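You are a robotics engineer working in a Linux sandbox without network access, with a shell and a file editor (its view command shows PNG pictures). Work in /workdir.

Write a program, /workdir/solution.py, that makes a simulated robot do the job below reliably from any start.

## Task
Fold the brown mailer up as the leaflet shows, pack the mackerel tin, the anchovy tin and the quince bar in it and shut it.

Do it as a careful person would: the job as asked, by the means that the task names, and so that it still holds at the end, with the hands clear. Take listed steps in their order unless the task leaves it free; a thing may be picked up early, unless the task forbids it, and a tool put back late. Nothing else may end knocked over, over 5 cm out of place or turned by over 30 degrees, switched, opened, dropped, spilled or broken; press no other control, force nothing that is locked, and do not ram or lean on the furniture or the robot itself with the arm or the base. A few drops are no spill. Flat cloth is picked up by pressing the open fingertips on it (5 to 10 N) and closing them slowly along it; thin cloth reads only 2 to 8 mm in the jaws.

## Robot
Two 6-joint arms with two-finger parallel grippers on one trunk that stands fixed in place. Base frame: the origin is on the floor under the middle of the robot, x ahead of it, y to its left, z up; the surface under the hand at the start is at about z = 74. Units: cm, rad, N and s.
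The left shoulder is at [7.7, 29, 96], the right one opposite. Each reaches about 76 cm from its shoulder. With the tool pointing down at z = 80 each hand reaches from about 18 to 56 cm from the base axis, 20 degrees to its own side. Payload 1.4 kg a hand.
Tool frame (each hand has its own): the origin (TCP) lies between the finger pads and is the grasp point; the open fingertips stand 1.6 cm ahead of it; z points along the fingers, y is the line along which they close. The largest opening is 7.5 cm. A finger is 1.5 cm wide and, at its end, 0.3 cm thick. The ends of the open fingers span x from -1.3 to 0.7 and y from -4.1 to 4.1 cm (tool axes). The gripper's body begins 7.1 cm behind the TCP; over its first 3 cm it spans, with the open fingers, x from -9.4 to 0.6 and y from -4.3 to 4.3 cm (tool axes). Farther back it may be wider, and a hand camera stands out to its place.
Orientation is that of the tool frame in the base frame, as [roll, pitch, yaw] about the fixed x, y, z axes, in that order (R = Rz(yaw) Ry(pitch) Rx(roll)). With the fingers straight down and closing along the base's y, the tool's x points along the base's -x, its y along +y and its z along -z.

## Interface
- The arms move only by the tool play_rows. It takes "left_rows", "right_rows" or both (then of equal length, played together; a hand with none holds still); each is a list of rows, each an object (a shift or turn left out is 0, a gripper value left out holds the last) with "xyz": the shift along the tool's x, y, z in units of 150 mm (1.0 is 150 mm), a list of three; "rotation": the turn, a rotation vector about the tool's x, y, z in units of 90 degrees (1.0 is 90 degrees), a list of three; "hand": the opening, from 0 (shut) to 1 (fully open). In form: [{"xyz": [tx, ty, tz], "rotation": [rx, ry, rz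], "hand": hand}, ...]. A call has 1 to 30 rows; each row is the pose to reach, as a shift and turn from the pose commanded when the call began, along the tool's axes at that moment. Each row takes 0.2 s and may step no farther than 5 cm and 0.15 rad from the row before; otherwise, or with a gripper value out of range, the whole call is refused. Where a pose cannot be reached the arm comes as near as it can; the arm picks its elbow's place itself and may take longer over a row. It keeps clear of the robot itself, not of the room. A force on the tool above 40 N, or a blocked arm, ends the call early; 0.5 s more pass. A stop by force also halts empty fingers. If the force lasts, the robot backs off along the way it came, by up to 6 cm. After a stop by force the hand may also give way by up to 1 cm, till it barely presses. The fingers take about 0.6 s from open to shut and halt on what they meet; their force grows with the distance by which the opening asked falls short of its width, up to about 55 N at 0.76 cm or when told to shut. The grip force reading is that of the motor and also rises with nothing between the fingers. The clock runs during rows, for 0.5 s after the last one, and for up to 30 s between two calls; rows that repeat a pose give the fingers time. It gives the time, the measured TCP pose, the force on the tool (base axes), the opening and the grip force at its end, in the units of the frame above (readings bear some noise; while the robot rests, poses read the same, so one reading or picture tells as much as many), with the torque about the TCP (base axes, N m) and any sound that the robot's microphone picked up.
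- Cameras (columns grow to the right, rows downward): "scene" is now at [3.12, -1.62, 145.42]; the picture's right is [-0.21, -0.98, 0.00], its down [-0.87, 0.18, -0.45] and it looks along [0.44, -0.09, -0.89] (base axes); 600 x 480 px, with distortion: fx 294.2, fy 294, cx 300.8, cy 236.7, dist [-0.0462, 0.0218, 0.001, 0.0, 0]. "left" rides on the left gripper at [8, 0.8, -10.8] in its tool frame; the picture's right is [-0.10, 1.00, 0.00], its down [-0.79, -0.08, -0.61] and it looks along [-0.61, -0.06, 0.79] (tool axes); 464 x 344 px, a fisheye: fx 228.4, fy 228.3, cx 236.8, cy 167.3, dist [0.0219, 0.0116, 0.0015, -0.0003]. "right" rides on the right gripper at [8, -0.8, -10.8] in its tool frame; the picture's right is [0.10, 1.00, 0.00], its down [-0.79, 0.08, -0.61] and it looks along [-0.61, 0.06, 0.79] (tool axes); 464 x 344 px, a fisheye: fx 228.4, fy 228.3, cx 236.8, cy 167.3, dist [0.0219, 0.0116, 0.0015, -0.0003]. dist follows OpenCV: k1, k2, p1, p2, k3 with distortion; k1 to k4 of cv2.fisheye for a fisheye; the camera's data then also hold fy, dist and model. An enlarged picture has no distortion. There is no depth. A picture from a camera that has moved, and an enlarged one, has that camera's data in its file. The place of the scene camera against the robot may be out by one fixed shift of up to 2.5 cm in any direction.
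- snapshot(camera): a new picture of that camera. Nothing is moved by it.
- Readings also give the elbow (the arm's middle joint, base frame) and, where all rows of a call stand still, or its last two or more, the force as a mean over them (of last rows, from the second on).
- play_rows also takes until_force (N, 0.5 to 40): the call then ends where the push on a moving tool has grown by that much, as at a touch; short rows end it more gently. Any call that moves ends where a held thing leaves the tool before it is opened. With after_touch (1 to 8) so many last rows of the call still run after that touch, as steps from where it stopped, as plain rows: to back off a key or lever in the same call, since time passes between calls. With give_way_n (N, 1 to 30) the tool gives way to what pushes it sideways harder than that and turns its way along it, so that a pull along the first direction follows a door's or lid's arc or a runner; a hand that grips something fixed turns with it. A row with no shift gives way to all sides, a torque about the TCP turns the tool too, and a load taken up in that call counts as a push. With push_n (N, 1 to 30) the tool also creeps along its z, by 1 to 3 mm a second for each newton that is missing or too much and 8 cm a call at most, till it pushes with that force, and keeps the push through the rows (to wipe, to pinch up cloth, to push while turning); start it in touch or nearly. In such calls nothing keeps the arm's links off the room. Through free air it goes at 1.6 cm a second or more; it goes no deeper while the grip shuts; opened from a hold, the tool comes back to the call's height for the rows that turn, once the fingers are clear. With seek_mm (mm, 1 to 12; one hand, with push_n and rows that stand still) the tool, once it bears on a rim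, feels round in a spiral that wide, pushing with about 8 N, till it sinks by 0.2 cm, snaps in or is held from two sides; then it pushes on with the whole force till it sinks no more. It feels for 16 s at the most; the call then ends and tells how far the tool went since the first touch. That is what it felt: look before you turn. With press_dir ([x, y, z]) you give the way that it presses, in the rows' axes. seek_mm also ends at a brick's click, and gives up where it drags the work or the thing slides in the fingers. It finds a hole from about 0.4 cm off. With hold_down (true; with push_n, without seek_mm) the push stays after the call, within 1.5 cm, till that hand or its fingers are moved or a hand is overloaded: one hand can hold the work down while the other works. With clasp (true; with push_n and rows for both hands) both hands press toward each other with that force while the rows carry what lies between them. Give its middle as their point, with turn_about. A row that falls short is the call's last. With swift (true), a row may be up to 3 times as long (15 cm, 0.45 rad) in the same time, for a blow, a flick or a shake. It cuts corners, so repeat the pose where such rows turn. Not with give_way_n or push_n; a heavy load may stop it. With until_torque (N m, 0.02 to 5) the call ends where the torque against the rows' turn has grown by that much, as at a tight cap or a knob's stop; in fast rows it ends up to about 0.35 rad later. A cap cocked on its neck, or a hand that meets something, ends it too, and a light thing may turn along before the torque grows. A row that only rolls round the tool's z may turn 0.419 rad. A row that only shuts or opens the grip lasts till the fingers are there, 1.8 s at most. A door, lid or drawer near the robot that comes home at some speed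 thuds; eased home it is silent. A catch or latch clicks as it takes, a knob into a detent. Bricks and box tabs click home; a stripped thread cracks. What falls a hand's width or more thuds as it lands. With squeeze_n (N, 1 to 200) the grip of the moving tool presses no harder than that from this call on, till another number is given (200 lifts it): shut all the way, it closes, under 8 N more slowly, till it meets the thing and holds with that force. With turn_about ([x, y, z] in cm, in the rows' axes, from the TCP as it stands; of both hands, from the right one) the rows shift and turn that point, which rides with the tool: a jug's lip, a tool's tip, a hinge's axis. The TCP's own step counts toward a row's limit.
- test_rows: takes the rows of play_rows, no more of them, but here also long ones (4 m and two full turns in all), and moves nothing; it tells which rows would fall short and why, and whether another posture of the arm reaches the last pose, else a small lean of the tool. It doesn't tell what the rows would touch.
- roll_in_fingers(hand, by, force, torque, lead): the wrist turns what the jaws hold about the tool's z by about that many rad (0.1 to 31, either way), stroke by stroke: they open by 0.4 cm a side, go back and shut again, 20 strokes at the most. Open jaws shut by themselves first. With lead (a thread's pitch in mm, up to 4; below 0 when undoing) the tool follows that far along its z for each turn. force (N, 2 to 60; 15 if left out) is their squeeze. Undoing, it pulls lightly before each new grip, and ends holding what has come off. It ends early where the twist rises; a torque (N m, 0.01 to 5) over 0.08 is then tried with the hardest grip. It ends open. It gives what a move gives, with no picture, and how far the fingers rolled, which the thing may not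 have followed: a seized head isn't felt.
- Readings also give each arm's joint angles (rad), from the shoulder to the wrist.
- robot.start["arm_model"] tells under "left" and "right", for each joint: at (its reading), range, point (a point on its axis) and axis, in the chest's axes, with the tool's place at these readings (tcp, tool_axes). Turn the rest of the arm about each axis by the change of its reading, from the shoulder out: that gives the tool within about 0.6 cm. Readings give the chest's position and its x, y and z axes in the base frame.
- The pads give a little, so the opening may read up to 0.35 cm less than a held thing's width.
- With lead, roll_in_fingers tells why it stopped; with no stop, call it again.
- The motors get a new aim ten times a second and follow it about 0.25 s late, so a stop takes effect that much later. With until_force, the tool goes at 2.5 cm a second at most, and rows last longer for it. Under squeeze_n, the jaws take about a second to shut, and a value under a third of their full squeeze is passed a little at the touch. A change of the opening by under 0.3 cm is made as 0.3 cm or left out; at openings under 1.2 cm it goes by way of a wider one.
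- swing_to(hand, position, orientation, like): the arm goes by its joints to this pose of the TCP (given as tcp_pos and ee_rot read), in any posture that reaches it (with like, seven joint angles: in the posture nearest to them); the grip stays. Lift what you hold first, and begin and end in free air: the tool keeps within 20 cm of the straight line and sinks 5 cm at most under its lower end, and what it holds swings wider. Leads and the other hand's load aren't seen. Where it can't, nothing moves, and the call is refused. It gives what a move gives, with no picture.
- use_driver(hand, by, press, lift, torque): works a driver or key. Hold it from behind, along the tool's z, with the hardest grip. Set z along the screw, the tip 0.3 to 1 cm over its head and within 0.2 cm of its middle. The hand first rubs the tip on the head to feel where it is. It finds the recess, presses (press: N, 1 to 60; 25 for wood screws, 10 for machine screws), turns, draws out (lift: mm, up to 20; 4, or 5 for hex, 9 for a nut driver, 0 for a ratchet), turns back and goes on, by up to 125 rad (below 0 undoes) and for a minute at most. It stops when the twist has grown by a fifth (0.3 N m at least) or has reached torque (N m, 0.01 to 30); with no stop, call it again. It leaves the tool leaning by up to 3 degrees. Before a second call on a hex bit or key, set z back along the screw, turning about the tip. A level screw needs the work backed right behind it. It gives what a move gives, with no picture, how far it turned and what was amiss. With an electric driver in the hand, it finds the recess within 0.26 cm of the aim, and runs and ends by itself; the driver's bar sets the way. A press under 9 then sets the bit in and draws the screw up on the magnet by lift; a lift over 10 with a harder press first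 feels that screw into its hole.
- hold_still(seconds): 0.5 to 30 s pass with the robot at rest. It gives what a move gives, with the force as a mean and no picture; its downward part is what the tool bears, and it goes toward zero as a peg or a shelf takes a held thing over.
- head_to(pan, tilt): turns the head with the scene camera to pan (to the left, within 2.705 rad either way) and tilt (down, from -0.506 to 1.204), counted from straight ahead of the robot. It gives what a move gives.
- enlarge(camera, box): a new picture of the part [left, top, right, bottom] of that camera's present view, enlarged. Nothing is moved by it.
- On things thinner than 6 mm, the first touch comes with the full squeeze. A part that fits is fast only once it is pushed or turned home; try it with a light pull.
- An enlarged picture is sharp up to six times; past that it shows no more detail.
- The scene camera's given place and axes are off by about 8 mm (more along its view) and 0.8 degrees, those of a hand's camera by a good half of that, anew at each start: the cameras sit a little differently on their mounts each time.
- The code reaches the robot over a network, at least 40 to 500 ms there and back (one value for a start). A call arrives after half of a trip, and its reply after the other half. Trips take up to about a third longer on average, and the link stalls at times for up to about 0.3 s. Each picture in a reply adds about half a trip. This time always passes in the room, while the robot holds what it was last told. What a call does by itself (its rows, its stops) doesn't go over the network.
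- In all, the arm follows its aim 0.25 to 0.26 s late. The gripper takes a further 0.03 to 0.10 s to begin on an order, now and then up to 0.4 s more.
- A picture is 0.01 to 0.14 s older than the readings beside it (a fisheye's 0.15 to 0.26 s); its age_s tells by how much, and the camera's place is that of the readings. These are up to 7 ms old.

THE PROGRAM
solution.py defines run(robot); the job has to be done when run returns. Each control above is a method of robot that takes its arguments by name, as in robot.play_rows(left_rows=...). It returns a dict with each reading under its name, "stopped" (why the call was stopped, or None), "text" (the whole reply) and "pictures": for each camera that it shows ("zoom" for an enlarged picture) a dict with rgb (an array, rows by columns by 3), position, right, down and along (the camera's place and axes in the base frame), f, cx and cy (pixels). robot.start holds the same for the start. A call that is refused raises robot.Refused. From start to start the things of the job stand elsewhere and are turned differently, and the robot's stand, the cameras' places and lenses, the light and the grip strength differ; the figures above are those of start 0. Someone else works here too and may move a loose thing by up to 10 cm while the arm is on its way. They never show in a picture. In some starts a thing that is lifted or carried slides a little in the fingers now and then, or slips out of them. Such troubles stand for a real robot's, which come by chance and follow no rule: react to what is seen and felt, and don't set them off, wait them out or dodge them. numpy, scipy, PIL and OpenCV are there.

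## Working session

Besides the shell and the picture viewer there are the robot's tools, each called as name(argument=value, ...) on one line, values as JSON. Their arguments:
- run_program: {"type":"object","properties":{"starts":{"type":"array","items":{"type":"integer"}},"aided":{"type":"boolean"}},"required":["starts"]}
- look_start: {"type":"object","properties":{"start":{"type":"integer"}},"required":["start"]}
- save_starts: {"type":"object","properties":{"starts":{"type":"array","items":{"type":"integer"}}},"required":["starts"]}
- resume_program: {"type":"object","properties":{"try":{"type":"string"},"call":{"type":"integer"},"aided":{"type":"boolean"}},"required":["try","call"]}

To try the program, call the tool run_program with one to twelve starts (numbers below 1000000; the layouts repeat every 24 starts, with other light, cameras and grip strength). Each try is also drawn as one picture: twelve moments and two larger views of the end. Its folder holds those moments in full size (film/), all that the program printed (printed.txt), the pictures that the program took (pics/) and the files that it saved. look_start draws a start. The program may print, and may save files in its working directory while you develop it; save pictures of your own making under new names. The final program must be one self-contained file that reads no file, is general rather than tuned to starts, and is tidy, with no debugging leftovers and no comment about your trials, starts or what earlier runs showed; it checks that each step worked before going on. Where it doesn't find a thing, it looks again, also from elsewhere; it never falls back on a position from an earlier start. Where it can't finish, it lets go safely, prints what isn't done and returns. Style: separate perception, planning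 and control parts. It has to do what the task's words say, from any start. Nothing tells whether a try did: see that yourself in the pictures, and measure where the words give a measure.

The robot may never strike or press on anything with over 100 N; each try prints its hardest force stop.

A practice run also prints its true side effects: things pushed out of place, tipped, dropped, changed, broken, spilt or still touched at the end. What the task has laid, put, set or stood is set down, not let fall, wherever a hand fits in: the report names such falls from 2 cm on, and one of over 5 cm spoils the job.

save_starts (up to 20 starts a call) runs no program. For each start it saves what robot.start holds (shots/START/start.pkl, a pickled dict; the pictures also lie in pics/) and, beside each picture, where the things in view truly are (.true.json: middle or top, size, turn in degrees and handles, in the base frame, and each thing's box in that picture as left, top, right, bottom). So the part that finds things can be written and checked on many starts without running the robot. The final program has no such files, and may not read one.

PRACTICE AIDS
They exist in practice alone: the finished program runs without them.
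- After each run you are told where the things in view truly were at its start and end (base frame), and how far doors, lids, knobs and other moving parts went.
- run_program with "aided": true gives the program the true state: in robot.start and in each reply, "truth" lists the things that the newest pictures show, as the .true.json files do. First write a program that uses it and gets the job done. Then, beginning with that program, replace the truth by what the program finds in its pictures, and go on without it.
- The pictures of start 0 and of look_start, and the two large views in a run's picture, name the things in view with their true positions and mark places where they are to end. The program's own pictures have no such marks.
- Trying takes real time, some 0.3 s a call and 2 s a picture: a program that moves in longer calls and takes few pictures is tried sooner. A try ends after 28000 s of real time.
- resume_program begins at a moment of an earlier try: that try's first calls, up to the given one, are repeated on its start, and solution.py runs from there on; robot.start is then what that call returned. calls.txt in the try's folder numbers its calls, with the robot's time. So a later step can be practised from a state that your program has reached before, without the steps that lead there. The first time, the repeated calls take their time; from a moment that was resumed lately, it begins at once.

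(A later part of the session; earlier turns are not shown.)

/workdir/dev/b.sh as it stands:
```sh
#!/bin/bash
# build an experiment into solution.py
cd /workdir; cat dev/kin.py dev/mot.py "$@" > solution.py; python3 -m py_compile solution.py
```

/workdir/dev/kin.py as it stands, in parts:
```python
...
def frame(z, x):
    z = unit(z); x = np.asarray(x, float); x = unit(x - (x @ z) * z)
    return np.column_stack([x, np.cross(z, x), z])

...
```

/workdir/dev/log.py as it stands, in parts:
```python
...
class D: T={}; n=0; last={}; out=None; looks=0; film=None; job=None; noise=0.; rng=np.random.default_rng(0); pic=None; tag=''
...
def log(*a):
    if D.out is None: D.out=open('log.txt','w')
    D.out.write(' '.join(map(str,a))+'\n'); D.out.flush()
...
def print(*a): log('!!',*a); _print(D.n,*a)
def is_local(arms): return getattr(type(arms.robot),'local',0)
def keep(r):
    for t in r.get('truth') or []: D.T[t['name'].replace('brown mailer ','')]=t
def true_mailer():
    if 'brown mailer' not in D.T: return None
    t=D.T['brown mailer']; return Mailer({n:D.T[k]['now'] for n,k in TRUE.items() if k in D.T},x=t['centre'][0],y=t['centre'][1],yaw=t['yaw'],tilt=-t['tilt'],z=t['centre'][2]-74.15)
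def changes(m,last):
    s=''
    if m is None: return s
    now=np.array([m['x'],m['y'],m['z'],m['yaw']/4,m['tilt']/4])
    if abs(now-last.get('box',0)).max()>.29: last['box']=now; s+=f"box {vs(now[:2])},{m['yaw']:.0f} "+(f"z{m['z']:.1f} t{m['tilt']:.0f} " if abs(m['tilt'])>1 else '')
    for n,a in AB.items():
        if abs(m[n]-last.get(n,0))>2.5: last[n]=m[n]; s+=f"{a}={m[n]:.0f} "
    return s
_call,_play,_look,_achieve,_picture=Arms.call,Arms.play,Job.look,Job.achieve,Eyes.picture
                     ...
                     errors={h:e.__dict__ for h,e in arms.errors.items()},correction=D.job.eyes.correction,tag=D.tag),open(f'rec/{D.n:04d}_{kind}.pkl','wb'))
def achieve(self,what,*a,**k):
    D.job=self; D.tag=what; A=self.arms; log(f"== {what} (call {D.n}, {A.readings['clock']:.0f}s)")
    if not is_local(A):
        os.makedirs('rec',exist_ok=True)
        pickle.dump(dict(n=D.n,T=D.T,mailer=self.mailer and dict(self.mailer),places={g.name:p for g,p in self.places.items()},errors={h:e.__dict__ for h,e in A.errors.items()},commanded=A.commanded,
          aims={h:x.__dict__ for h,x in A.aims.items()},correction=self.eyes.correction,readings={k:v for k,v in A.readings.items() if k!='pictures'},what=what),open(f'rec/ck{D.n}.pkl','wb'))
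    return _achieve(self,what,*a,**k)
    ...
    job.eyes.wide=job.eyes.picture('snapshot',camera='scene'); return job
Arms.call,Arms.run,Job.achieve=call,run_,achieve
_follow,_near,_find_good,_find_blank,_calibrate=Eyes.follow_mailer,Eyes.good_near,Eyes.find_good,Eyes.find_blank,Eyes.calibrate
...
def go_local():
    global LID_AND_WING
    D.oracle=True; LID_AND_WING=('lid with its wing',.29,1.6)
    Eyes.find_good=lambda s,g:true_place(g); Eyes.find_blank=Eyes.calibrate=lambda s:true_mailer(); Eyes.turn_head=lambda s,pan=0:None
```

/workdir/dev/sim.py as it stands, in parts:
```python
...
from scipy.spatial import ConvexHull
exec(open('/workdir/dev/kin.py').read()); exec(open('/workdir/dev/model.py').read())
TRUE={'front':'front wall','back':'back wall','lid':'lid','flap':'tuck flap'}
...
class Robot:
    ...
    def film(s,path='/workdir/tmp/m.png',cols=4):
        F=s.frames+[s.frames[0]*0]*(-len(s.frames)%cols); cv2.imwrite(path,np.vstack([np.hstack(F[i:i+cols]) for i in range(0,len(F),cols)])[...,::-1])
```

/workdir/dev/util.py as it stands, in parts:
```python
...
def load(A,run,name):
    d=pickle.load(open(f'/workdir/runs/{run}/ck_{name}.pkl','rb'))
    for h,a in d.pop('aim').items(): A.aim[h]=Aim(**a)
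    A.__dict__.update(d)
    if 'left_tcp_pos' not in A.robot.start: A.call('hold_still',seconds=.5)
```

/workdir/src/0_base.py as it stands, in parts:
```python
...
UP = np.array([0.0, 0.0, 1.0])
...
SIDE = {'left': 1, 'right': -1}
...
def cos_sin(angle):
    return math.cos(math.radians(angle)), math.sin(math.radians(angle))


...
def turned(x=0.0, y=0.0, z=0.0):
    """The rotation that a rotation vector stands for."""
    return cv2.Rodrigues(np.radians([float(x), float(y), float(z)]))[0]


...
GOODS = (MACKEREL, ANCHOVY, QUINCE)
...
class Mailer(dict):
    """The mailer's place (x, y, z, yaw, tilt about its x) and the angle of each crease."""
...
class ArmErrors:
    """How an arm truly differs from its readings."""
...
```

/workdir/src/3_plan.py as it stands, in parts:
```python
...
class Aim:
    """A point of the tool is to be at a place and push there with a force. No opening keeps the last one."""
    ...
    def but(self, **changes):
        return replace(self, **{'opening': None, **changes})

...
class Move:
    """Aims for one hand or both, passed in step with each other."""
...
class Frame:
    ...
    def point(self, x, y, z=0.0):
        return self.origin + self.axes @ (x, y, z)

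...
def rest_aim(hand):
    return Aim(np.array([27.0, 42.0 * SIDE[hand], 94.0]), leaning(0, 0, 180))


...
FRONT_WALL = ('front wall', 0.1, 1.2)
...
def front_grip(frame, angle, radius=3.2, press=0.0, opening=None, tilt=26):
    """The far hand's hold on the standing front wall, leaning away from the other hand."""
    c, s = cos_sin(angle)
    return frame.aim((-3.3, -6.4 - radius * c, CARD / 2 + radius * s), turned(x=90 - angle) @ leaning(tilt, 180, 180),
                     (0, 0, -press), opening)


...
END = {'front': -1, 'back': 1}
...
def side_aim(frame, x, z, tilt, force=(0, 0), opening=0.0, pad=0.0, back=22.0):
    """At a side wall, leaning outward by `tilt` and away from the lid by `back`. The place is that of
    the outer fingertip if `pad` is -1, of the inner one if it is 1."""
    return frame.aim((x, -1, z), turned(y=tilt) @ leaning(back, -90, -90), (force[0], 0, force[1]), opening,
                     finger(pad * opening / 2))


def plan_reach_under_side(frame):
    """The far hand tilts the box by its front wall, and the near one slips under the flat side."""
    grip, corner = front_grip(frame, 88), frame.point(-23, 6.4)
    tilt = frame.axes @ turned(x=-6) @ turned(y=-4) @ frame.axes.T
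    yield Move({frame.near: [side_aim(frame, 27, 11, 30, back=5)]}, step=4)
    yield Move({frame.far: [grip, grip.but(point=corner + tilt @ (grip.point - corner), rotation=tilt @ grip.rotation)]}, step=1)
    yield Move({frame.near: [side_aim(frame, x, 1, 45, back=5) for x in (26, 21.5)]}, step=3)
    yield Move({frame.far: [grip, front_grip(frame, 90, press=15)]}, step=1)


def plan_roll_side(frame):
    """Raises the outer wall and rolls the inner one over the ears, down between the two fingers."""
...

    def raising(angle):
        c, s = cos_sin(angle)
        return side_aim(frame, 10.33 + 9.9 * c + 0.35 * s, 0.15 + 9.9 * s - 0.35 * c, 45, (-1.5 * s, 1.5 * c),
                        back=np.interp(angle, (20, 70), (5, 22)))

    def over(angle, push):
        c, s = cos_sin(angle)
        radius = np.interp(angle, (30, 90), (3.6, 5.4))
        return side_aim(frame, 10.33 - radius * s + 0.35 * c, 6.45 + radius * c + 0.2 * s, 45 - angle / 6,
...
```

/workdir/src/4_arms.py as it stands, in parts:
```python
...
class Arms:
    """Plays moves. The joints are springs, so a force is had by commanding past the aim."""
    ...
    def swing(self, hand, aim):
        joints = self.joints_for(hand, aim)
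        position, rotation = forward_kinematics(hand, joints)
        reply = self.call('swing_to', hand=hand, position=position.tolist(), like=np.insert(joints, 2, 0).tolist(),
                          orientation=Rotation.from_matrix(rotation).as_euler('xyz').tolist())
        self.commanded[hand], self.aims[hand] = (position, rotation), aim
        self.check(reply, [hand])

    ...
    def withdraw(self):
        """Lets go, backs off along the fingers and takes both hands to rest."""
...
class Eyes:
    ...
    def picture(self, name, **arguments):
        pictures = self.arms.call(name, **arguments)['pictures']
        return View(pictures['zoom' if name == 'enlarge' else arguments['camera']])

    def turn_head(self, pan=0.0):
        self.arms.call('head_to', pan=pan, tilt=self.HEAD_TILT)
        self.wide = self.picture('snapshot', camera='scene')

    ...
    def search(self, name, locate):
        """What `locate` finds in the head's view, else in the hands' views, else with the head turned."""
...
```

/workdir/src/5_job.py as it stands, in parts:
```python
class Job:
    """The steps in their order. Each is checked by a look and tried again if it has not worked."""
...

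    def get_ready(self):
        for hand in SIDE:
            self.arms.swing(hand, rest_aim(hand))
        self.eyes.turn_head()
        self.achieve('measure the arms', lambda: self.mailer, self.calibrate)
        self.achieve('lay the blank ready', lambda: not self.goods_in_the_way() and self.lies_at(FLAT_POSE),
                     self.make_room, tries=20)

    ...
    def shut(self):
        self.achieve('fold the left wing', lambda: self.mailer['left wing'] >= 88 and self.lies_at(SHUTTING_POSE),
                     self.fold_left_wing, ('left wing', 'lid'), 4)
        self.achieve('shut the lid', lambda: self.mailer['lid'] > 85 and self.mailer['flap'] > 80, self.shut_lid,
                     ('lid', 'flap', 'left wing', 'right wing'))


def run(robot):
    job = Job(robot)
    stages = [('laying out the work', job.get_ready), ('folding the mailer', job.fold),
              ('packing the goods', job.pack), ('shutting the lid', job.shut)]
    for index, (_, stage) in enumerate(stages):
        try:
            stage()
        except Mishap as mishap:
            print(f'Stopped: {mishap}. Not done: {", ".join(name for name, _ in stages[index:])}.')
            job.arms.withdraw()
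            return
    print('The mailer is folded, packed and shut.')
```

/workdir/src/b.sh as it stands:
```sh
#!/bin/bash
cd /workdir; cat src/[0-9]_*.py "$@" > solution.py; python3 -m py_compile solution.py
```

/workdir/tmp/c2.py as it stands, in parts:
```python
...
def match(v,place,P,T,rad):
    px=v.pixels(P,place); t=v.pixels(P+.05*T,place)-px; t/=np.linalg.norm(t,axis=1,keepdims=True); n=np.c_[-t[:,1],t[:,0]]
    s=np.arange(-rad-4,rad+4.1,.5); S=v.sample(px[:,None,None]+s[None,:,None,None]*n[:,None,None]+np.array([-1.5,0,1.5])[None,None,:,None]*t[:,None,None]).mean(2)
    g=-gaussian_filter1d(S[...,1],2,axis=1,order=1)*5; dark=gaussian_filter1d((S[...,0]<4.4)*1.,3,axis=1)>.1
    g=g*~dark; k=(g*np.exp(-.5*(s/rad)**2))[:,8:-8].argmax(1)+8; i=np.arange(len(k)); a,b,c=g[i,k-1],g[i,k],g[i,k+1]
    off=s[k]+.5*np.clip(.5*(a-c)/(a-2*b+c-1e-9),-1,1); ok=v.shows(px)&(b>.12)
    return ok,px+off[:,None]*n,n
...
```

```bash
cd /workdir; cut -c1-175 tmp/L23.txt | sed -n '/raise the front/,/^!! Trying to lock/p'
```

```text
== raise the front wall (call 44, 66s)
45 lift_front_edge0 |r 2.4,9.5,2.3   
46 lift_front_edge1 |r 2.7,10.0,0.3   
47 lift_front_edge2 |l 2.8,-14.3,1.4   
48 lift_front_edge3 |l 3.1,-14.3,0.0   
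49 lift_front_edge4 |l 3.0,-12.8,0.0 |r 2.7,10.0,0.3   
50 lift_front_edge5 box 40.1,9.1,177 z4.9 t-49 F=4 B=49 |l 3.1,-8.1,14.8 d0.2,-1.1,-0.6   
51 lift_front_edge6 box 40.2,11.1,177 z2.2 t-19 F=0 B=19 |l 2.9,-6.5,17.0 |r 2.7,9.6,0.4   
52 take_front_edge0 |l 2.7,-10.0,3.0   
53 take_front_edge1 |r 2.1,11.4,6.7   
54 take_front_edge2 box 40.4,11.5,178 z1.2 t-11 F=31 |l 3.1,-8.3,4.3 d0.2,1.2,1.3 w0.26   
55 take_front_edge3 |r 11.7,53.8,19.5   
56 fold_front_wall0 box 40.7,12.3,179 z0.3 t-3 F=94 |l 3.1,-5.9,5.4 d0.1,1.1,-0.2 w0.26   
57 fold_front_wall1 box 41.0,12.0,178 z0.4 t-4 F=56 |l 2.9,-8.7,4.8 d-0.4,-0.3,0.4 w0.26   
58 fold_front_wall2 box 40.7,17.1,179 F=136 |l 2.9,-3.2,3.3 d0.0,0.8,-0.2 w0.26   
59 fold_front_wall3 F=152 B=6 lfe=-44 rfe=-45 |l 2.9,-2.4,2.3 d-0.0,0.7,-0.1 w0.26   l.knob>lid:3
60 fold_front_wall4 box 40.8,12.6,179 F=87 B=19 lfe=-20 rfe=-20 |l 2.8,-6.6,4.8 w0.26   l.knob>lid:2
62 slide_box0 box 38.2,7.0,180 |l 2.9,-6.7,5.0 w0.26   
== raise the back wall (call 63, 107s)
65 reach_under_lid0 |r 0.3,27.5,4.8 d-0.6,0.4,-0.2   
66 let_go0 |l 3.4,-6.7,10.4 w2.27   
67 fold_back_wall0 |l 1.5,-2.5,2.1   
68 fold_back_wall1 |l 1.4,-2.5,0.3   
69 fold_back_wall2 box 38.3,8.0,180 F=68 lfe=-11 rfe=-11 |l 1.2,-3.3,0.6 d-0.4,-1.8,0.3   l.root1>front:27
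70 fold_back_wall3 F=64 B=72 Ld=6 |r 1.1,10.6,15.8 d-0.3,0.0,0.9   l.root1>front:29
71 fold_back_wall4 B=132 Ld=-5 lfe=-9 rfe=-9 |r 0.9,2.4,4.8 d-0.6,-1.5,1.0   l.root1>front:23 l.link>flap:1
72 fold_back_wall5 box 38.3,8.3,179 F=78 B=136 Ld=1 lfe=-16 rfe=-16 |l 2.2,-19.6,8.1   l.root1>front:21 l.link>flap:1 l.body>lid:4
73 fold_back_wall6 box 38.4,8.7,179 F=82 B=142 lbe=-8 lo=6 rbe=-9 ro=5 |r 1.1,3.4,2.7 d-0.5,0.2,1.0   
74 fold_back_wall7 box 38.4,10.4,178 B=83 lbe=-1 lo=0 rbe=-1 ro=0 |r 0.5,21.5,7.6   r.body>lid:1
75 rest0 |l 12.2,-30.9,19.7 |r 9.8,52.5,19.5   
77 fold_back_wall0 |l 1.3,-2.5,2.0   
78 fold_back_wall1 F=76 |l 1.1,-3.0,0.3 d-0.2,-0.7,0.0   l.root1>front:12
79 fold_back_wall2 box 38.5,11.1,178 F=64 B=80 lfe=-9 rfe=-9 |l 1.0,-3.8,0.4 d-0.4,-2.1,0.1   l.root1>front:23
80 fold_back_wall3 |r 1.9,12.2,10.2   l.root1>front:22
81 fold_back_wall4 B=134 Ld=-6 |r 1.5,2.5,4.5 d0.1,-1.1,0.7   l.root1>front:19 l.link>flap:1
82 fold_back_wall5 box 38.5,11.6,178 F=78 Ld=1 lfe=-16 rfe=-16 |l 1.4,-19.5,8.2   l.root1>front:16 l.link>flap:3 l.body>lid:3 l.body>flap:2
83 fold_back_wall6 B=143 lbe=-10 lo=6 rbe=-10 ro=6 |r 1.5,3.3,2.7 d-0.0,0.4,1.0   
84 fold_back_wall7 box 38.7,13.5,177 F=82 B=83 lbe=-1 lo=0 rbe=-1 ro=0 |r 0.8,21.3,7.8   r.knob>flap:0
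85 rest0 |l 12.6,-27.8,20.1 |r 9.0,55.8,19.5   
== turn the box (call 86, 159s)
87 grip_front0 |l 3.3,-7.2,3.6 w3.77   
88 grip_front1 F=84 |l 3.3,-6.8,3.6 w0.26   
89 grip_front2 B=75 |l 3.3,-6.7,3.6   
90 slide_box0 box 38.4,3.4,-120 F=87 |l 3.2,-6.6,3.4 w0.15   
91 let_go0 |l 3.2,-7.1,12.2 w3.27   
92 rest0 |l -27.8,-29.1,20.0 w3.27   
94 grip_front0 |r 3.0,-7.2,3.7 w3.77   
95 grip_front1 box 38.7,3.3,-119 z0.4 t-2 F=83 |r 3.0,-6.7,3.7 w0.04   
!! Trying to turn the box: the right fingers stand 0.04 cm apart, which does not fit the front wall.
97 let_go0 box 38.7,3.3,-119 |r 3.2,-7.3,11.2 w1.72   
98 move0 |r 11.7,-2.6,14.7 w1.72   
101 grip_front0 |r 2.9,-7.0,3.7 w3.77   
102 grip_front1 |r 2.9,-7.0,3.7 w0.25   
103 grip_front2 box 38.9,2.9,-120 |r 3.0,-6.7,3.7   
104 slide_box0 box 38.7,-0.6,-90 F=85 |r 2.9,-6.7,3.3 w0.25   
105 let_go0 |r 3.1,-7.0,12.0 w3.27   
106 rest0 |r 41.6,-11.6,20.0 w3.27   
== fold the left ears in (call 107, 198s)
108 press0 |r 4.4,-1.5,2.3   
109 press1 |r 5.0,-2.1,0.5 d0.4,-0.6,0.2   
110 fold_ear0 |l -11.7,11.4,2.8   
111 fold_ear1 B=65 lbe=165 |l -7.1,6.4,2.5 d-1.4,0.0,-0.1   l.body>l.wing:4
112 fold_ear2 B=72 lbe=91 |l -13.9,1.4,7.5   
113 fold_ear0 |l -12.1,-9.9,3.0   
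114 fold_ear1 F=79 lfe=170 |l -7.0,-5.8,2.2 d-1.1,-0.1,-0.4   
115 fold_ear2 lfe=94 |l -13.9,-0.7,7.6   
116 rest0 |l -42.2,-12.6,19.6   
117 lift_off0 |r 7.4,-5.4,12.2   
118 rest0 |r 41.4,-11.1,20.0   
== fold the right ears in (call 119, 227s)
120 press0 |l -4.4,-1.7,2.1   
121 press1 |l -4.9,-2.2,0.5 d-0.4,-0.6,0.2   
122 fold_ear0 |r 12.0,11.1,3.0   
123 fold_ear1 B=68 rbe=163 |r 6.7,6.1,2.6 d0.9,-0.2,-0.0   
124 fold_ear2 B=73 rbe=91 |r 14.0,1.1,7.4 d0.0,-0.3,-0.6   
125 fold_ear0 |r 11.9,-10.3,3.1 d-0.2,0.4,0.5   
126 fold_ear1 F=76 rfe=173 |r 6.9,-6.1,2.4 d0.8,-0.0,-0.2   
127 fold_ear2 box 38.8,-0.6,-92 F=80 rfe=96 |r 14.1,-1.3,7.4 d0.1,-0.3,-0.6   
128 rest0 |r 41.5,-10.6,19.5   
129 lift_off0 |l -7.1,-5.4,12.3   
130 rest0 |l -42.0,-13.0,19.9   
== lock the right wall (call 131, 256s)
132 grip_front0 |l -2.9,-6.8,3.6 w3.77   
133 grip_front1 box 39.3,-0.5,-90 |l -2.8,-7.0,3.6 w0.26   
134 grip_front2 F=88 |l -2.8,-6.5,3.6 w0.25   
135 right_wall0 |r 11.0,2.0,8.3 w4.97   
136 right_wall1 |r 11.1,1.7,6.7 w4.97   
137 right_wall2 B=92 |r 11.2,0.5,5.7 w2.87   
138 right_wall3 B=82 |r 10.8,1.0,9.9 d-0.1,-0.4,-0.5 w4.44   
139 rest0 |r 41.4,-12.1,20.1 w4.44   
141 right_wall0 B=78 |r 10.6,1.9,8.2 w4.51   
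142 right_wall1 |r 10.7,1.7,6.6 w4.5   
143 right_wall2 B=92 |r 10.8,0.7,5.8 w2.87   
144 right_wall3 B=82 |r 10.4,1.2,9.9 d-0.2,-0.5,-0.5 w4.44   
145 rest0 B=78 |r 41.5,-11.9,20.1 w4.44   
147 reach_under_side0 |r 27.3,-1.8,10.9 d0.1,-0.6,-0.1   
148 reach_under_side1 box 38.9,0.6,-89 z1.1 t-8 B=75 |l -2.9,-6.1,5.3 d-0.4,-0.4,-0.7 w0.25   
149 reach_under_side2 |r 23.0,-1.0,0.6   
150 reach_under_side3 box 39.0,0.6,-88 |l -2.9,-6.4,3.4 d-0.6,-0.3,0.1 w0.26   
152 roll_side0 box 39.0,1.1,-87 ri=26 |r 10.9,-1.3,10.1   
153 roll_side1 |r 8.5,-2.3,9.7 d-1.0,-1.2,0.0 w1.47 |l -2.9,-6.4,3.3 w0.25   
154 roll_side2 |r 6.3,-2.4,5.3 d0.8,-1.5,-1.3 w6.57 |l -2.9,-6.4,3.3 w0.25   
155 roll_side3 |r 10.3,-1.8,1.5 d-0.8,-0.7,-0.4 w3.37   
156 roll_side4 |r 10.1,-2.4,0.7 d-1.0,-1.3,-0.8 w1.26   
157 lock_side0 rfe=89 |r 10.0,-2.4,0.8 d-0.5,-1.2,-1.0 w0.27   
158 lock_side1 |r 10.0,-2.4,0.4 d-0.5,-1.2,-0.6 w0.28   
159 lock_side2 rfe=94 |r 9.7,-0.5,2.5 d-1.2,0.6,0.3 w1.57   
160 lock_side0 rfe=90 |r 10.0,-0.5,2.5 d-0.5,0.6,0.7 w0.27   
161 lock_side1 |r 10.1,-1.1,0.4 d-0.4,0.1,-0.6 w0.29   
162 lock_side2 |r 10.1,-0.2,2.5 d-0.9,0.8,0.3 w1.57   
163 lock_side0 |r 10.0,-0.2,2.5 d-0.5,0.8,0.7 w0.26   
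164 lock_side1 F=91 |r 10.0,-0.1,2.2 d-0.5,0.8,1.2 w0.27   
165 lock_side2 lbe=89 |r 10.1,-0.1,2.5 d-0.9,0.8,0.3 w1.57   
166 lock_side0 |r 9.9,-0.1,2.5 d-0.6,0.8,0.7 w0.29   
167 lock_side1 B=82 rbe=88 |r 10.0,-1.9,0.4 d-0.5,-1.0,-0.6 w0.29   
168 lock_side2 lfe=91 rfe=92 rbe=91 |r 9.9,-0.2,2.4 d-1.1,0.6,0.2 w1.57   
169 lock_side0 |r 10.0,-0.2,2.4 d-0.5,0.6,0.6 w0.27   
170 lock_side1 box 38.7,1.0,-87 B=92 rfe=89 |r 10.0,-1.2,0.4 d-0.5,-0.4,-0.6 w0.29   
171 lock_side2 B=81 |r 10.0,-0.0,2.4 d-0.9,0.7,0.2 w1.57   
172 let_go0 |r 11.0,-4.0,10.2 w3.27   
173 let_go0 |l -6.9,-6.0,11.0 w3.27   
174 rest0 |r 42.3,-13.4,20.0 w3.27 |l -41.3,-10.0,19.9 w3.27   
176 grip_front0 |l -3.3,-6.6,3.6 w3.77   
177 grip_front1 F=85 B=77 |l -3.3,-6.7,3.6 w0.26   
178 grip_front2 F=88 |l -3.3,-6.5,3.6 w0.26   
179 right_wall0 |r 10.5,1.8,8.2 w4.52   
180 right_wall1 |r 10.7,1.5,6.6 w4.52   
181 right_wall2 B=92 |r 10.8,0.3,5.5 w2.86   
182 right_wall3 B=82 |r 10.3,1.0,9.9 d-0.2,-0.5,-0.5 w4.44   
183 rest0 |r 42.4,-12.9,20.1 w4.44   
185 right_wall0 B=78 |r 10.4,2.1,8.2 w4.54   
186 right_wall1 |r 10.5,1.9,6.6 w4.53   
187 right_wall2 B=92 |r 10.5,1.1,5.9 w2.87   
188 right_wall3 B=82 |r 10.2,1.4,9.9 d-0.2,-0.4,-0.5 w4.44   
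189 rest0 B=79 |r 42.4,-12.9,20.1 w4.44   
191 reach_under_side0 |r 26.9,-1.4,10.9   
192 reach_under_side1 box 38.8,1.9,-87 z1.2 t-8 B=76 |l -3.4,-6.1,5.3 d-0.5,-0.5,-0.7 w0.25   
193 reach_under_side2 |r 22.4,-1.0,0.7   
194 reach_under_side3 box 39.3,1.1,-88 |l -3.3,-6.5,3.4 w0.25   
196 roll_side0 ro=70 rt=8 ri=46 |r 10.9,-0.7,9.9   
197 roll_side1 ro=78 ri=55 |r 7.8,-1.2,10.6 d-1.3,-0.4,1.0 w1.46 |l -3.3,-6.4,3.4 w0.26   
198 roll_side2 B=88 rbe=144 ro=81 rt=12 ri=98 |r 2.5,-1.5,10.9 d-2.7,-0.7,4.3 w6.5 |l -3.3,-6.4,3.3 w0.25   
199 roll_side3 B=91 rbe=151 ro=86 |r 6.8,-0.9,6.5 d-4.0,0.0,4.6 w3.33   
200 roll_side4 rw=-3 |r 6.5,-0.8,6.4 d-4.3,0.2,4.9 w1.25   
201 lock_side0 box 39.3,1.3,-87 |r 6.4,-0.6,6.4 d-3.9,0.4,4.6   
   stop force 41
202 lock_side1 rbe=147 ri=94 |r 6.2,-0.5,6.3   
!! Trying to lock the right wall: force 41.
```

```bash
cd /workdir; python3 - <<'E'
s=open('dev/log.py').read()
a=s.index("def achieve(self,what"); b=s.index("Arms.call,Arms.run,Job.achieve=")
s=s[:a]+'''D.skip=None; D.until=None; D.ckdir='rec'
class Done(Exception): pass
def achieve(self,what,*a,**k):
    if D.skip and what!=D.skip: return
    if D.until and D.until in what and not D.skip: raise Done
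    D.skip=None; D.job=self; D.tag=what; A=self.arms; log(f"== {what} (call {D.n}, {A.readings['clock']:.0f}s)"); os.makedirs(D.ckdir,exist_ok=True)
    pickle.dump(dict(n=D.n,T=D.T,mailer=self.mailer and dict(self.mailer),places={g.name:p for g,p in self.places.items()},errors={h:e.__dict__ for h,e in A.errors.items()},commanded=A.commanded,sim=is_local(A) and A.robot,
          aims={h:x.__dict__ for h,x in A.aims.items()},correction=self.eyes.correction,readings={k:v for k,v in A.readings.items() if k!='pictures'},what=what),open(f"{D.ckdir}/ck{what.replace(' ','_') if is_local(A) else D.n}.pkl",'wb'))
    return _achieve(self,what,*a,**k)
def resume(robot,path):
    d=pickle.load(open(path,'rb')); robot=robot or d['sim']
    class R: start=d['readings']
    job=D.job=Job(R()); A=job.arms; A.robot=robot; D.n=d['n']; D.T=d['T']; job.mailer=Mailer(d['mailer']); job.places={g:d['places'][g.name] for g in GOODS if g.name in d['places']}
    A.errors={h:ArmErrors(**e) for h,e in d['errors'].items()}; A.commanded=d['commanded']; A.aims={h:Aim(**x) for h,x in d['aims'].items()}; job.eyes.correction=d['correction']; D.skip=d['what']
    if not is_local(A): job.eyes.wide=job.eyes.picture('snapshot',camera='scene')
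    job.stand_ready=lambda:None; log(changes(true_mailer(),D.last))
    return job
'''+s[b:]
open('dev/log.py','w').write(s)
s=open('src/5_job.py').read()
s=s.replace('''    def get_ready(self):
        for hand in SIDE:
            self.arms.swing(hand, rest_aim(hand))
        self.eyes.turn_head()
''','''    def stand_ready(self):
        for hand in SIDE:
            self.arms.swing(hand, rest_aim(hand))
        self.eyes.turn_head()

    def get_ready(self):
        self.stand_ready()
''')
s=s[:s.index("def run(robot)")].rstrip()+'''

    def carry_out(self):
        stages = {'laying out the work': self.get_ready, 'folding the mailer': self.fold,
                  'packing the goods': self.pack, 'shutting the lid': self.shut}
        for index, stage in enumerate(stages.values()):
            try:
                stage()
            except Mishap as mishap:
                print(f'Stopped: {mishap}. Not done: {", ".join(list(stages)[index:])}.')
                self.arms.withdraw()
                return
        print('The mailer is folded, packed and shut.')


def run(robot):
    Job(robot).carry_out()
'''
open('src/5_job.py','w').write(s)
E
cat > dev/loc.py <<'E'
"""python3 dev/loc.py seed [err=.3] [from=step_words] [to=step words] [film=az,el,scale] [only=regex]: job in the local sim, log in tmp/L<seed>.txt"""
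import sys,time,glob,re; sys.path[:0]=['/workdir','/workdir/dev']
import sim,solution as S
seed=int(sys.argv[1]); o=dict(a.split('=') for a in sys.argv[2:]); err=float(o.get('err',.3)); D=S.D
S.go_local(); D.noise=err/.3; D.rng=S.np.random.default_rng(seed); D.out=open(f'/workdir/tmp/L{seed}.txt','w'); D.ckdir=f'/workdir/tmp/ck{seed}'; D.until=o.get('to','').replace('_',' '); t=time.time()
S._print=lambda *a:print(seed,*[str(x)[:130] for x in a],flush=True)
if 'film' in o: az,el,sc=map(float,o['film'].split(',')); D.film=dict(az=az,el=el,scale=sc,size=(300,240))
if 'from' in o: job=S.resume(None,glob.glob(f"{D.ckdir}/*{o['from']}*")[0]); r=job.arms.robot
else: r=sim.Robot(seed,err=err); S.keep(r.start); job=S.Job(r)
try: job.carry_out()
except S.Done: pass
print(seed,f'{r.d.time:.0f}s worst {r.worst:.0f}',S.changes(S.true_mailer(),{n:{'top':80,'ner':99}.get(n[-3:],90) for n in S.CREASES}))
if D.film:
    tags=[l for l in open(D.out.name) if l[0].isdigit()]; r.frames=[f for f,l in zip(r.frames,tags) if re.search(o.get('only',''),l)][:12]; r.film(cols=4)
E
src/b.sh dev/log.py; export OMP_NUM_THREADS=1; (python3 dev/loc.py 23 to=left_wall 2>&1 | tail -1) & (python3 dev/loc.py 4 to=left_wall 2>&1 | tail -1); wait; python3 dev/loc.py 23 from=right_wall film=185,8,7 only=side | tail -1;  grep -A8 "reach_under_side0" tmp/L4.txt | head -9 | cut -c1-150
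```

```text
23 485s worst 41 box 40.4,0.9,-85 B=78 Ld=-0 Tk=-0 lbe=87 lw=-0 lo=0 lt=0 li=-0 rbe=75 rw=-0 ro=35 rt=3 ri=54 
4 498s worst 33 box 37.7,1.4,-85 B=82 Ld=-0 Tk=-0 lfe=85 lbe=80 lw=-0 lo=0 lt=-0 li=-0 rbe=73 rw=-0 ro=33 rt=24 ri=63 
23 485s worst 41 box 39.6,1.4,-83 B=77 Ld=-0 Tk=-0 lbe=87 lw=-0 lo=0 lt=0 li=-0 rbe=75 rw=-0 ro=35 rt=2 ri=55 
130 reach_under_side0 |r 27.4,-1.2,11.2   
131 reach_under_side1 box 38.7,0.5,-90 z1.0 t-6 B=87 |l -3.4,-6.1,5.2 d-0.4,-0.5,-0.8 w0.25   
132 reach_under_side2 box 38.5,0.9,-90 z0.8 t-6 |r 23.0,-0.9,0.5   
133 reach_under_side3 box 38.7,0.6,-89 |l -3.3,-6.3,3.7 d-0.7,-0.3,0.3 w0.26   
135 roll_side0 box 38.7,1.1,-88 F=91 ro=64 rt=15 ri=46 |r 10.7,-0.5,10.7 d-0.2,0.7,0.6   
136 roll_side1 rbe=89 ro=83 rt=12 ri=38 |r 8.0,-0.8,10.9 d-1.1,0.4,1.3 w1.48 |l -3.3,-6.4,3.6 w0.26   
137 roll_side2 ro=90 rt=17 ri=77 |r 5.2,-0.9,7.1 w6.58 |l -3.3,-6.4,3.6 w0.26   
138 roll_side3 rt=14 ri=131 |r 10.5,-0.9,2.7 d-0.3,0.3,0.8 w3.4   
139 roll_side4 rt=47 ri=126 |r 10.4,-0.8,2.4 d-0.4,0.4,0.9 w1.37   
```

View /workdir/tmp/m.png

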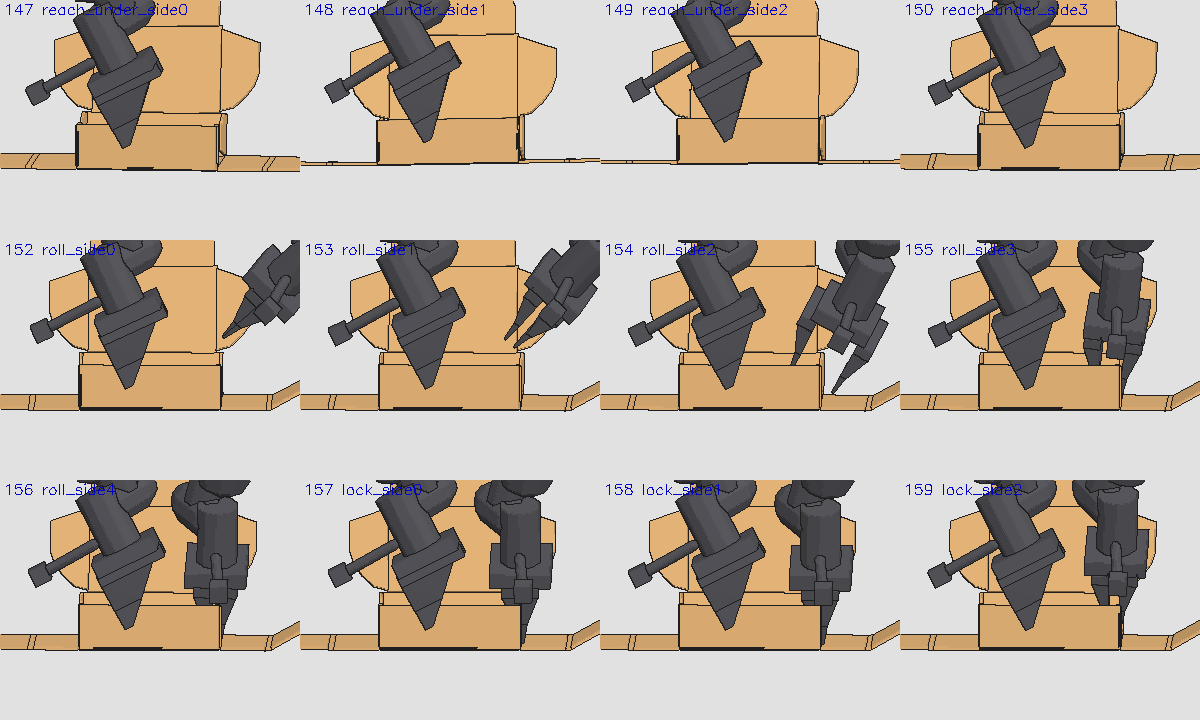

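```bash
cd /workdir; cut -c1-150 runs/080_start23/printed.txt | grep -v "^  #" | grep -v "^1.. S1" | head -40
```

```text
114 pinched box 39.3,0.0,74.2 -92 t0 F=77 B=85 lfe=90 lbe=85 rfe=88 rbe=85  |l -3.9,-7.0,3.5 F 0.7,0.5,-2.3 w0.26
115 tilted box 39.1,0.5,75.4 -92 t7 F=84 lo=2  |l -4.0,-6.3,5.5 F -0.1,-0.3,2.3 w0.26
116 under  |r 22.4,-0.8,0.6 F -1.2,0.3,-0.1
117 down box 39.1,0.7,74.2 -92 t0 F=87 B=83 lo=1 ro=6 rt=3 ri=3  |l -3.9,-6.6,3.6 F 1.7,0.5,-18.9 w0.26
119 upright rbe=89 ro=85 rt=6 ri=5  |r 10.7,-1.4,9.9 F -2.4,0.9,-1.5
120 t30 rfe=90 ro=90 rt=20 ri=13  |r 8.0,-1.7,10.4 F -3.7,1.3,-4.1 w1.51
121 t90 rt=71 ri=22  |r 5.1,-1.5,6.5 F -2.2,0.9,-5.4 w6.66
122 60 B=86 rt=98 ri=50  |r 10.2,-1.5,2.2 F -1.4,1.2,-4.1 w3.35
123 86 rt=75 ri=96  |r 10.0,-1.5,2.2 F -1.7,2.6,-5.2 w1.59
130 rel 
131 rel 
CK side1 132
135 pinched F=88  |r 4.0,-6.3,3.6 F -1.2,0.5,-3.0 w0.23
136 tilted box 38.6,0.2,75.3 -93 t6  |r 4.2,-5.8,5.1 F 0.6,-0.2,3.6 w0.23
137 under  |l -22.2,-1.1,0.5 F 0.1,0.0,0.7
138 down box 38.9,0.2,74.2 -93 t0 F=91 lo=7 lt=3 li=3  |r 4.1,-6.4,3.4 F -1.2,0.3,-17.8 w0.23
140 upright lbe=89 lo=86 lt=6 li=6  |l -10.6,-1.4,10.0 F 1.7,0.4,-1.2
141 t30 lo=90 lt=21 li=13  |l -8.1,-2.2,10.0 F 3.2,1.0,-3.8 w1.51
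142 t90 lt=78  |l -5.1,-1.9,6.2 F 0.7,0.2,-3.6 w6.63
143 60 lt=99 li=49  |l -10.6,-1.8,2.1 F 1.8,1.5,-4.4 w3.33
144 86 lt=76 li=92  |l -10.3,-1.7,2.1 F 1.8,2.5,-4.9 w1.69
151 rel 
152 rel 
CK side-1 153
156 end 
CK box 156
```

```bash
cd /workdir; cat > dev/ed.py <<'E'
import glob
def rep(old,new,n=1):
    for f in sorted(glob.glob('/workdir/src/[0-9]_*.py'))+['/workdir/dev/log.py']:
        s=open(f).read()
        if old in s:
            assert n is None or s.count(old)==n,(f,s.count(old),old); open(f,'w').write(s.replace(old,new)); return
    raise KeyError(old)
def put(new,after=None):
    """replace the def/class that `new` starts with (same indent), or insert it after the def `after`"""
    import re
    new=new.strip('\n')+'\n'; ind,kind,name=re.match(r'(?:\s*@.*\n)?( *)(def|class) (\w+)',new).groups()
    for f in sorted(glob.glob('/workdir/src/[0-9]_*.py')):
        s=open(f).read(); m=re.search(rf'^(?:{ind}@.*\n)?{ind}(?:def|class) {after or name}\b.*\n(?:\n*{ind} +.*\n)*',s,re.M)
        if m: open(f,'w').write(s[:m.end()]+('\n' if ind else '\n\n')+new+s[m.end():] if after else s[:m.start()]+new+s[m.end():]); return
    raise KeyError(name)
def drop(name):
    import re
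    for f in sorted(glob.glob('/workdir/src/[0-9]_*.py')):
        s=open(f).read(); m=re.search(rf'^( *)def {name}\b.*\n(?:\n*\1 +.*\n)*\n*',s,re.M)
        if m: open(f,'w').write(s[:m.start()]+s[m.end():]); return
    raise KeyError(name)
E
cat > dev/many.sh <<'E'
#!/bin/bash
# dev/many.sh "seeds" args...
cd /workdir; src/b.sh dev/log.py || exit; export OMP_NUM_THREADS=1; S=$1; shift
echo $S | tr ' ' '\n' | xargs -P2 -I{} sh -c "python3 dev/loc.py {} $* > tmp/o{}.txt 2>&1"; for s in $S; do grep -v "backing off\|folded, packed" tmp/o$s.txt | awk '{l[NR]=$0} END{for(i=1;i<=NR;i++) if(i<=2||i>NR-2) print l[i]}' | cut -c1-150; done
E
chmod +x dev/many.sh; PYTHONPATH=dev python3 - <<'E'
from ed import *
put('''
def plan_reach_under_side(frame):
    """The far hand tilts the box by its front wall, and the near one slips under the flat side."""
    grip, corner = front_grip(frame, 88), frame.point(-23, 6.4)
    tilt = frame.axes @ turned(x=-3) @ turned(y=-6) @ frame.axes.T
    tilted = grip.but(point=corner + tilt @ (grip.point - corner), rotation=tilt @ grip.rotation, force=2 * UP)
    yield Move({frame.near: [side_aim(frame, 27, 11, 40, back=5)]}, step=4)
    yield Move({frame.far: [grip, tilted]}, step=1, holds=FRONT_WALL)
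    yield Move({frame.near: [side_aim(frame, x, 1.2, 58, back=5) for x in (26, 20.3)]}, step=3)
    yield Move({frame.far: [grip, front_grip(frame, 90, press=15)]}, step=1, holds=FRONT_WALL)
''')
put('''
    def raising(angle):
        # At first the edge rests on the fingers' flank; later their tip bears on the card.
        (c, s), (flank_c, flank_s) = cos_sin(angle), cos_sin(max(angle, 44))
        depth, tilt, back = (np.interp(angle, (45, 80), ends) for ends in ((2.7, 3.3), (58, 45), (5, 22)))
        return side_aim(frame, 10.33 + 13.2 * c - depth * flank_c + 0.35 * flank_s,
                        0.15 + 13.2 * s - depth * flank_s - 0.35 * flank_c, tilt, (-1.5 * s, 1.5 * c), back=back)
''')
E
dev/many.sh "23 4 5 6"
```

```text
23 95 Trying to turn the box: the right fingers stand 0.04 cm apart, which does not fit the front wall.
23 263 Stopped: could not lock the right wall. Not done: folding the mailer, packing the goods, shutting the lid.
23 580s worst 35 box 39.8,0.4,-85 B=78 Ld=-0 Tk=-0 lbe=86 lw=-0 lo=0 lt=-0 li=-0 rfe=95 rbe=78 rw=-0 ro=37 rt=27 ri=54 
4 163 Trying to pack the mackerel tin: a hand fell short of its aim.
4 171 Trying to pack the mackerel tin: a hand fell short of its aim.
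4 217 Stopped: could not pack the mackerel tin. Not done: packing the goods, shutting the lid.
4 385s worst 30 box 40.0,0.2,-88 F=86 B=85 Ld=-0 Tk=-0 lw=-0 rw=-0 
5 105 Trying to turn the box: the right fingers stand 0.04 cm apart, which does not fit the front wall.
5 258 Trying to shut the lid: the left fingers stand 0 cm apart, which does not fit the front wall.
5 270 Stopped: could not shut the lid. Not done: shutting the lid.
5 505s worst 30 box 49.4,-8.7,-64 F=87 Ld=53 Tk=0 lw=95 rw=97 
6 110 Trying to turn the box: the left fingers stand 0.01 cm apart, which does not fit the front wall.
6 117 Trying to turn the box: the right fingers stand 0 cm apart, which does not fit the front wall.
6 247 Stopped: could not pack the mackerel tin. Not done: packing the goods, shutting the lid.
6 435s worst 30 box 39.0,-0.3,-92 F=85 B=85 Ld=-0 Tk=-0 lw=-0 rw=-0 
```

```bash
cd /workdir; grep -A11 "reach_under_side0" tmp/L23.txt | head -12 | cut -c1-150; echo; grep -B4 -m1 "fell short" tmp/L4.txt | cut -c1-170;grep -B3 -m1 "pack the mackerel tin:" tmp/L6.txt | cut -c1-170; echo; sed -n '/== pack the mack/,/Trying to shut/p' tmp/L5.txt | grep -v "rest0\|grasp[013]\|approach" | cut -c1-170
```

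```text
147 reach_under_side0 |r 27.3,-1.8,10.9   
148 reach_under_side1 box 39.7,-0.3,-89 z2.2 t-9 F=82 |l -3.2,-6.4,6.2 w0.25   
149 reach_under_side2 |r 20.6,-1.7,0.9   
150 reach_under_side3 box 39.5,0.1,-89 F=89 B=75 ro=6 rt=4 ri=4 |l -2.8,-6.5,3.4 w0.25   
152 roll_side0 ro=88 |r 10.7,-0.5,10.3   
153 roll_side1 ro=90 rt=16 ri=10 |r 9.1,-0.5,10.0 w1.46 |l -2.9,-6.4,3.4 w0.26   
154 roll_side2 rfe=93 rbe=102 rt=59 ri=33 |r 5.8,-0.6,6.9 d0.6,0.2,0.3 w6.57 |l -2.9,-6.4,3.3 w0.26   
155 roll_side3 B=79 rbe=90 rt=42 ri=100 |r 10.5,-0.5,3.4 d-0.3,0.3,1.5 w3.48   
156 roll_side4 rfe=90 rt=47 ri=117 |r 10.2,-0.5,3.3 d-0.6,0.3,1.8 w1.79   
157 lock_side0 box 39.4,0.4,-88 B=82 rt=50 ri=113 |r 9.5,-0.5,3.3 d-0.9,0.4,1.5 w1.94   
158 lock_side1 rt=67 |r 10.0,-0.7,0.7 w0.88   
159 lock_side2 rt=57 |r 10.4,-0.8,1.6 d-0.4,-0.1,-0.6 w1.61   

== pack the mackerel tin (call 160, 307s)
162 slide0 |l -48.4,-7.1,4.1   
    hand out of reach row 1: would meet the plate
163 slide1 |l -48.4,-7.1,3.7   
!! Trying to pack the mackerel tin: a hand fell short of its aim.
192 slide0 |l -39.9,-7.8,4.0   
    hand out of reach row 3: would meet the plate
193 slide1 |l -39.7,-8.3,2.1   
!! Trying to pack the mackerel tin: a hand fell short of its aim.

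== pack the mackerel tin (call 168, 322s)
174 grasp2 m:39.2,50.8,1.0,32 |l -50.7,-3.3,0.5 w5.37   
176 carry0 m:40.2,17.5,4.8,-3 |l -17.5,-0.6,4.2 w5.37   
178 into_box0 m:39.7,3.3,8.7,-3 |l -3.3,-0.3,8.1 w5.37   
179 into_box1 m:40.3,2.8,6.1,-3 |l -2.8,0.3,5.6 w5.37   
180 into_box2 m:40.4,3.1,1.4,-3 |l -3.1,0.4,0.8 d0.0,-0.7,0.2 w5.37   
181 into_box3 |l -2.9,0.6,3.1 d0.2,-0.5,-0.5 w6.27   
182 into_box4 |l -3.4,-0.3,9.8 w6.27   
== pack the anchovy tin (call 185, 345s)
191 grasp2 |l -42.3,5.8,0.4 w4.57   
193 carry0 a:40.9,17.6,2.5,-4 |l -17.6,-0.1,2.0 w4.57   
195 into_box0 a:39.5,-3.5,8.8,-3 |l 3.5,-0.3,8.3 w4.57   
196 into_box1 a:40.0,-4.0,6.3,-3 |l 4.0,0.2,5.8 d0.4,-0.3,0.4 w4.57   
197 into_box2 a:40.1,-3.7,1.3,-3 |l 3.6,0.3,0.8 d0.0,-0.6,0.1 w4.57   
198 into_box3 |l 3.8,0.5,3.1 d0.2,-0.5,-0.5 w5.47   
199 into_box4 B=88 |l 3.4,-0.3,9.8 d-0.3,-0.0,-0.5 w5.47   
== pack the quince bar (call 202, 369s)
208 grasp2 |r 49.5,11.6,0.3 w4.38   
210 carry0 q:39.1,-17.4,2.7,177 |r 17.5,0.1,2.1 w4.37   
212 into_box0 q:39.5,2.6,8.6,179 |r -2.6,-0.7,8.0 d0.2,-0.5,-0.3 w4.37   
213 into_box1 q:40.2,3.1,6.3,178 |r -3.1,0.1,5.7 w4.37   
214 into_box2 q:40.3,2.7,3.2,178 |r -2.7,0.2,2.7 w4.37   
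215 into_box3 |r -2.8,0.3,5.1 d-0.0,-0.4,-0.5 w5.27   
216 into_box4 |r -2.5,-0.6,11.8 w5.27   
== fold the left wing (call 219, 392s)
220 grip_front0 |r 3.5,-6.1,3.7 w3.77   
221 grip_front1 box 40.1,-0.0,-94 m:41.1,2.8,1.3,-2 a:40.7,-3.9,1.2,-2 |r 3.4,-6.3,3.7 w0.25   
222 grip_front2 q:40.8,2.9,3.2,179 |r 3.4,-6.3,3.7 w0.25   
223 fold_wing0 |l -12.6,9.2,11.4   
224 fold_wing1 box 40.3,-0.4,-95 lw=119 |l -8.2,4.5,10.8 d-1.7,1.1,-0.5 w4.17   
225 fold_wing2 B=91 lw=178 |l -8.2,6.1,11.2 d-1.2,0.6,-0.1 w0.34   
226 leave_wing0 lw=99 |l -15.7,-0.6,11.3 w6.77   
228 slide_box0 box 42.2,-0.4,-81 m:42.7,2.6,1.3,11 a:43.9,-4.2,1.2,12 q:42.5,2.6,3.2,-169 |r 3.4,-6.3,3.5 w0.26   
229 let_go0 |r 7.2,-6.2,11.1 d0.1,-0.3,-0.5 w3.27   
== shut the lid (call 231, 421s)
232 grip_front0 |l -3.1,-6.0,4.3 d0.2,0.5,0.9 w3.77   
233 grip_front1 |l -3.0,-6.4,4.1 d0.3,0.1,0.7 w0.25   
234 grip_front2 |l -3.0,-6.4,4.1 d0.3,0.1,0.7 w0.25   
235 fold_wing0 |r 12.8,9.2,11.2   
236 fold_wing1 B=86 rw=120 |r 8.1,4.5,11.1 d1.5,0.7,-0.2 w4.17   
237 fold_wing2 B=91 rw=178 |r 8.0,6.0,11.5 d1.0,0.2,0.2 w0.34   
238 take_lid0 |r 7.5,5.8,14.1 d1.3,-0.0,-0.5 w0.33   
239 lower_lid0 |r 7.8,6.1,6.1 d1.2,-0.0,-0.3 w0.32   
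240 lower_lid1 box 42.4,-0.0,-81 |l -5.2,-6.4,8.8 w2.97   
241 lower_lid2 |l -19.8,-4.1,19.4   
242 lower_lid3 Ld=47 m:43.0,3.1,1.3,11 a:44.1,-3.7,1.2,11 q:42.7,3.1,3.2,-169 |r 7.6,6.4,6.0 d1.0,0.2,-0.4 w0.31   
244 tuck_flap0 |l -1.5,-2.8,20.4   
245 tuck_flap1 box 42.6,0.4,-83 Ld=51 Tk=8 |l -1.2,-2.4,14.3 d-0.0,1.8,2.4 |r 7.7,6.3,5.8 d1.1,0.0,-0.7 w0.34   l.root-1>flap:8 l.body>flap:10
246 tuck_flap2 B=85 Ld=83 Tk=-2 |l -1.2,-4.1,9.6 d0.0,1.7,3.0 |r 7.9,7.3,5.8 d1.5,1.2,-0.6 w0.33   l.body>flap:13 l.root-1>flap:8
247 press_lid_home0 box 42.3,0.7,-83 B=91 Ld=74 Tk=1 m:43.0,3.7,1.3,9 a:43.9,-3.0,1.2,9 q:42.8,3.7,3.2,-170 |l -2.3,-3.2,12.3 |r 7.6,6.6,6.1 d0.6,0.1,-0.4 w0.31   l.body>
248 press_lid_home1 |l -2.3,4.7,9.1   
249 press_lid_home2 lw=97 |l -2.5,4.6,7.3   
250 press_lid_home3 rw=99 |r 15.7,6.1,5.8 d-0.0,-0.4,-0.6 w1.47 |l -2.6,4.7,7.2   
251 press_lid_home4 |r 5.7,-3.7,12.4   
252 press_lid_home5 Ld=89 |r 6.1,-3.3,6.8 |l -2.7,4.6,6.7   
253 press_lid_home6 |l -5.7,4.5,12.0 d-0.0,-0.2,-0.6   
254 press_lid_home7 Ld=61 |r 9.0,-3.5,12.3   
257 grip_front0 box 45.3,-4.1,-75 Ld=74 m:45.0,-0.4,1.3,15 a:47.0,-7.6,1.2,14 q:44.7,-0.4,3.2,-164 |l -10.5,-8.0,6.6 d-0.6,-0.3,3.2 w3.72   
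258 grip_front1 box 45.6,-4.5,-74 |l -10.3,-6.2,6.5 d0.3,1.5,3.2   
!! Trying to shut the lid: the left fingers stand 0 cm apart, which does not fit the front wall.
```

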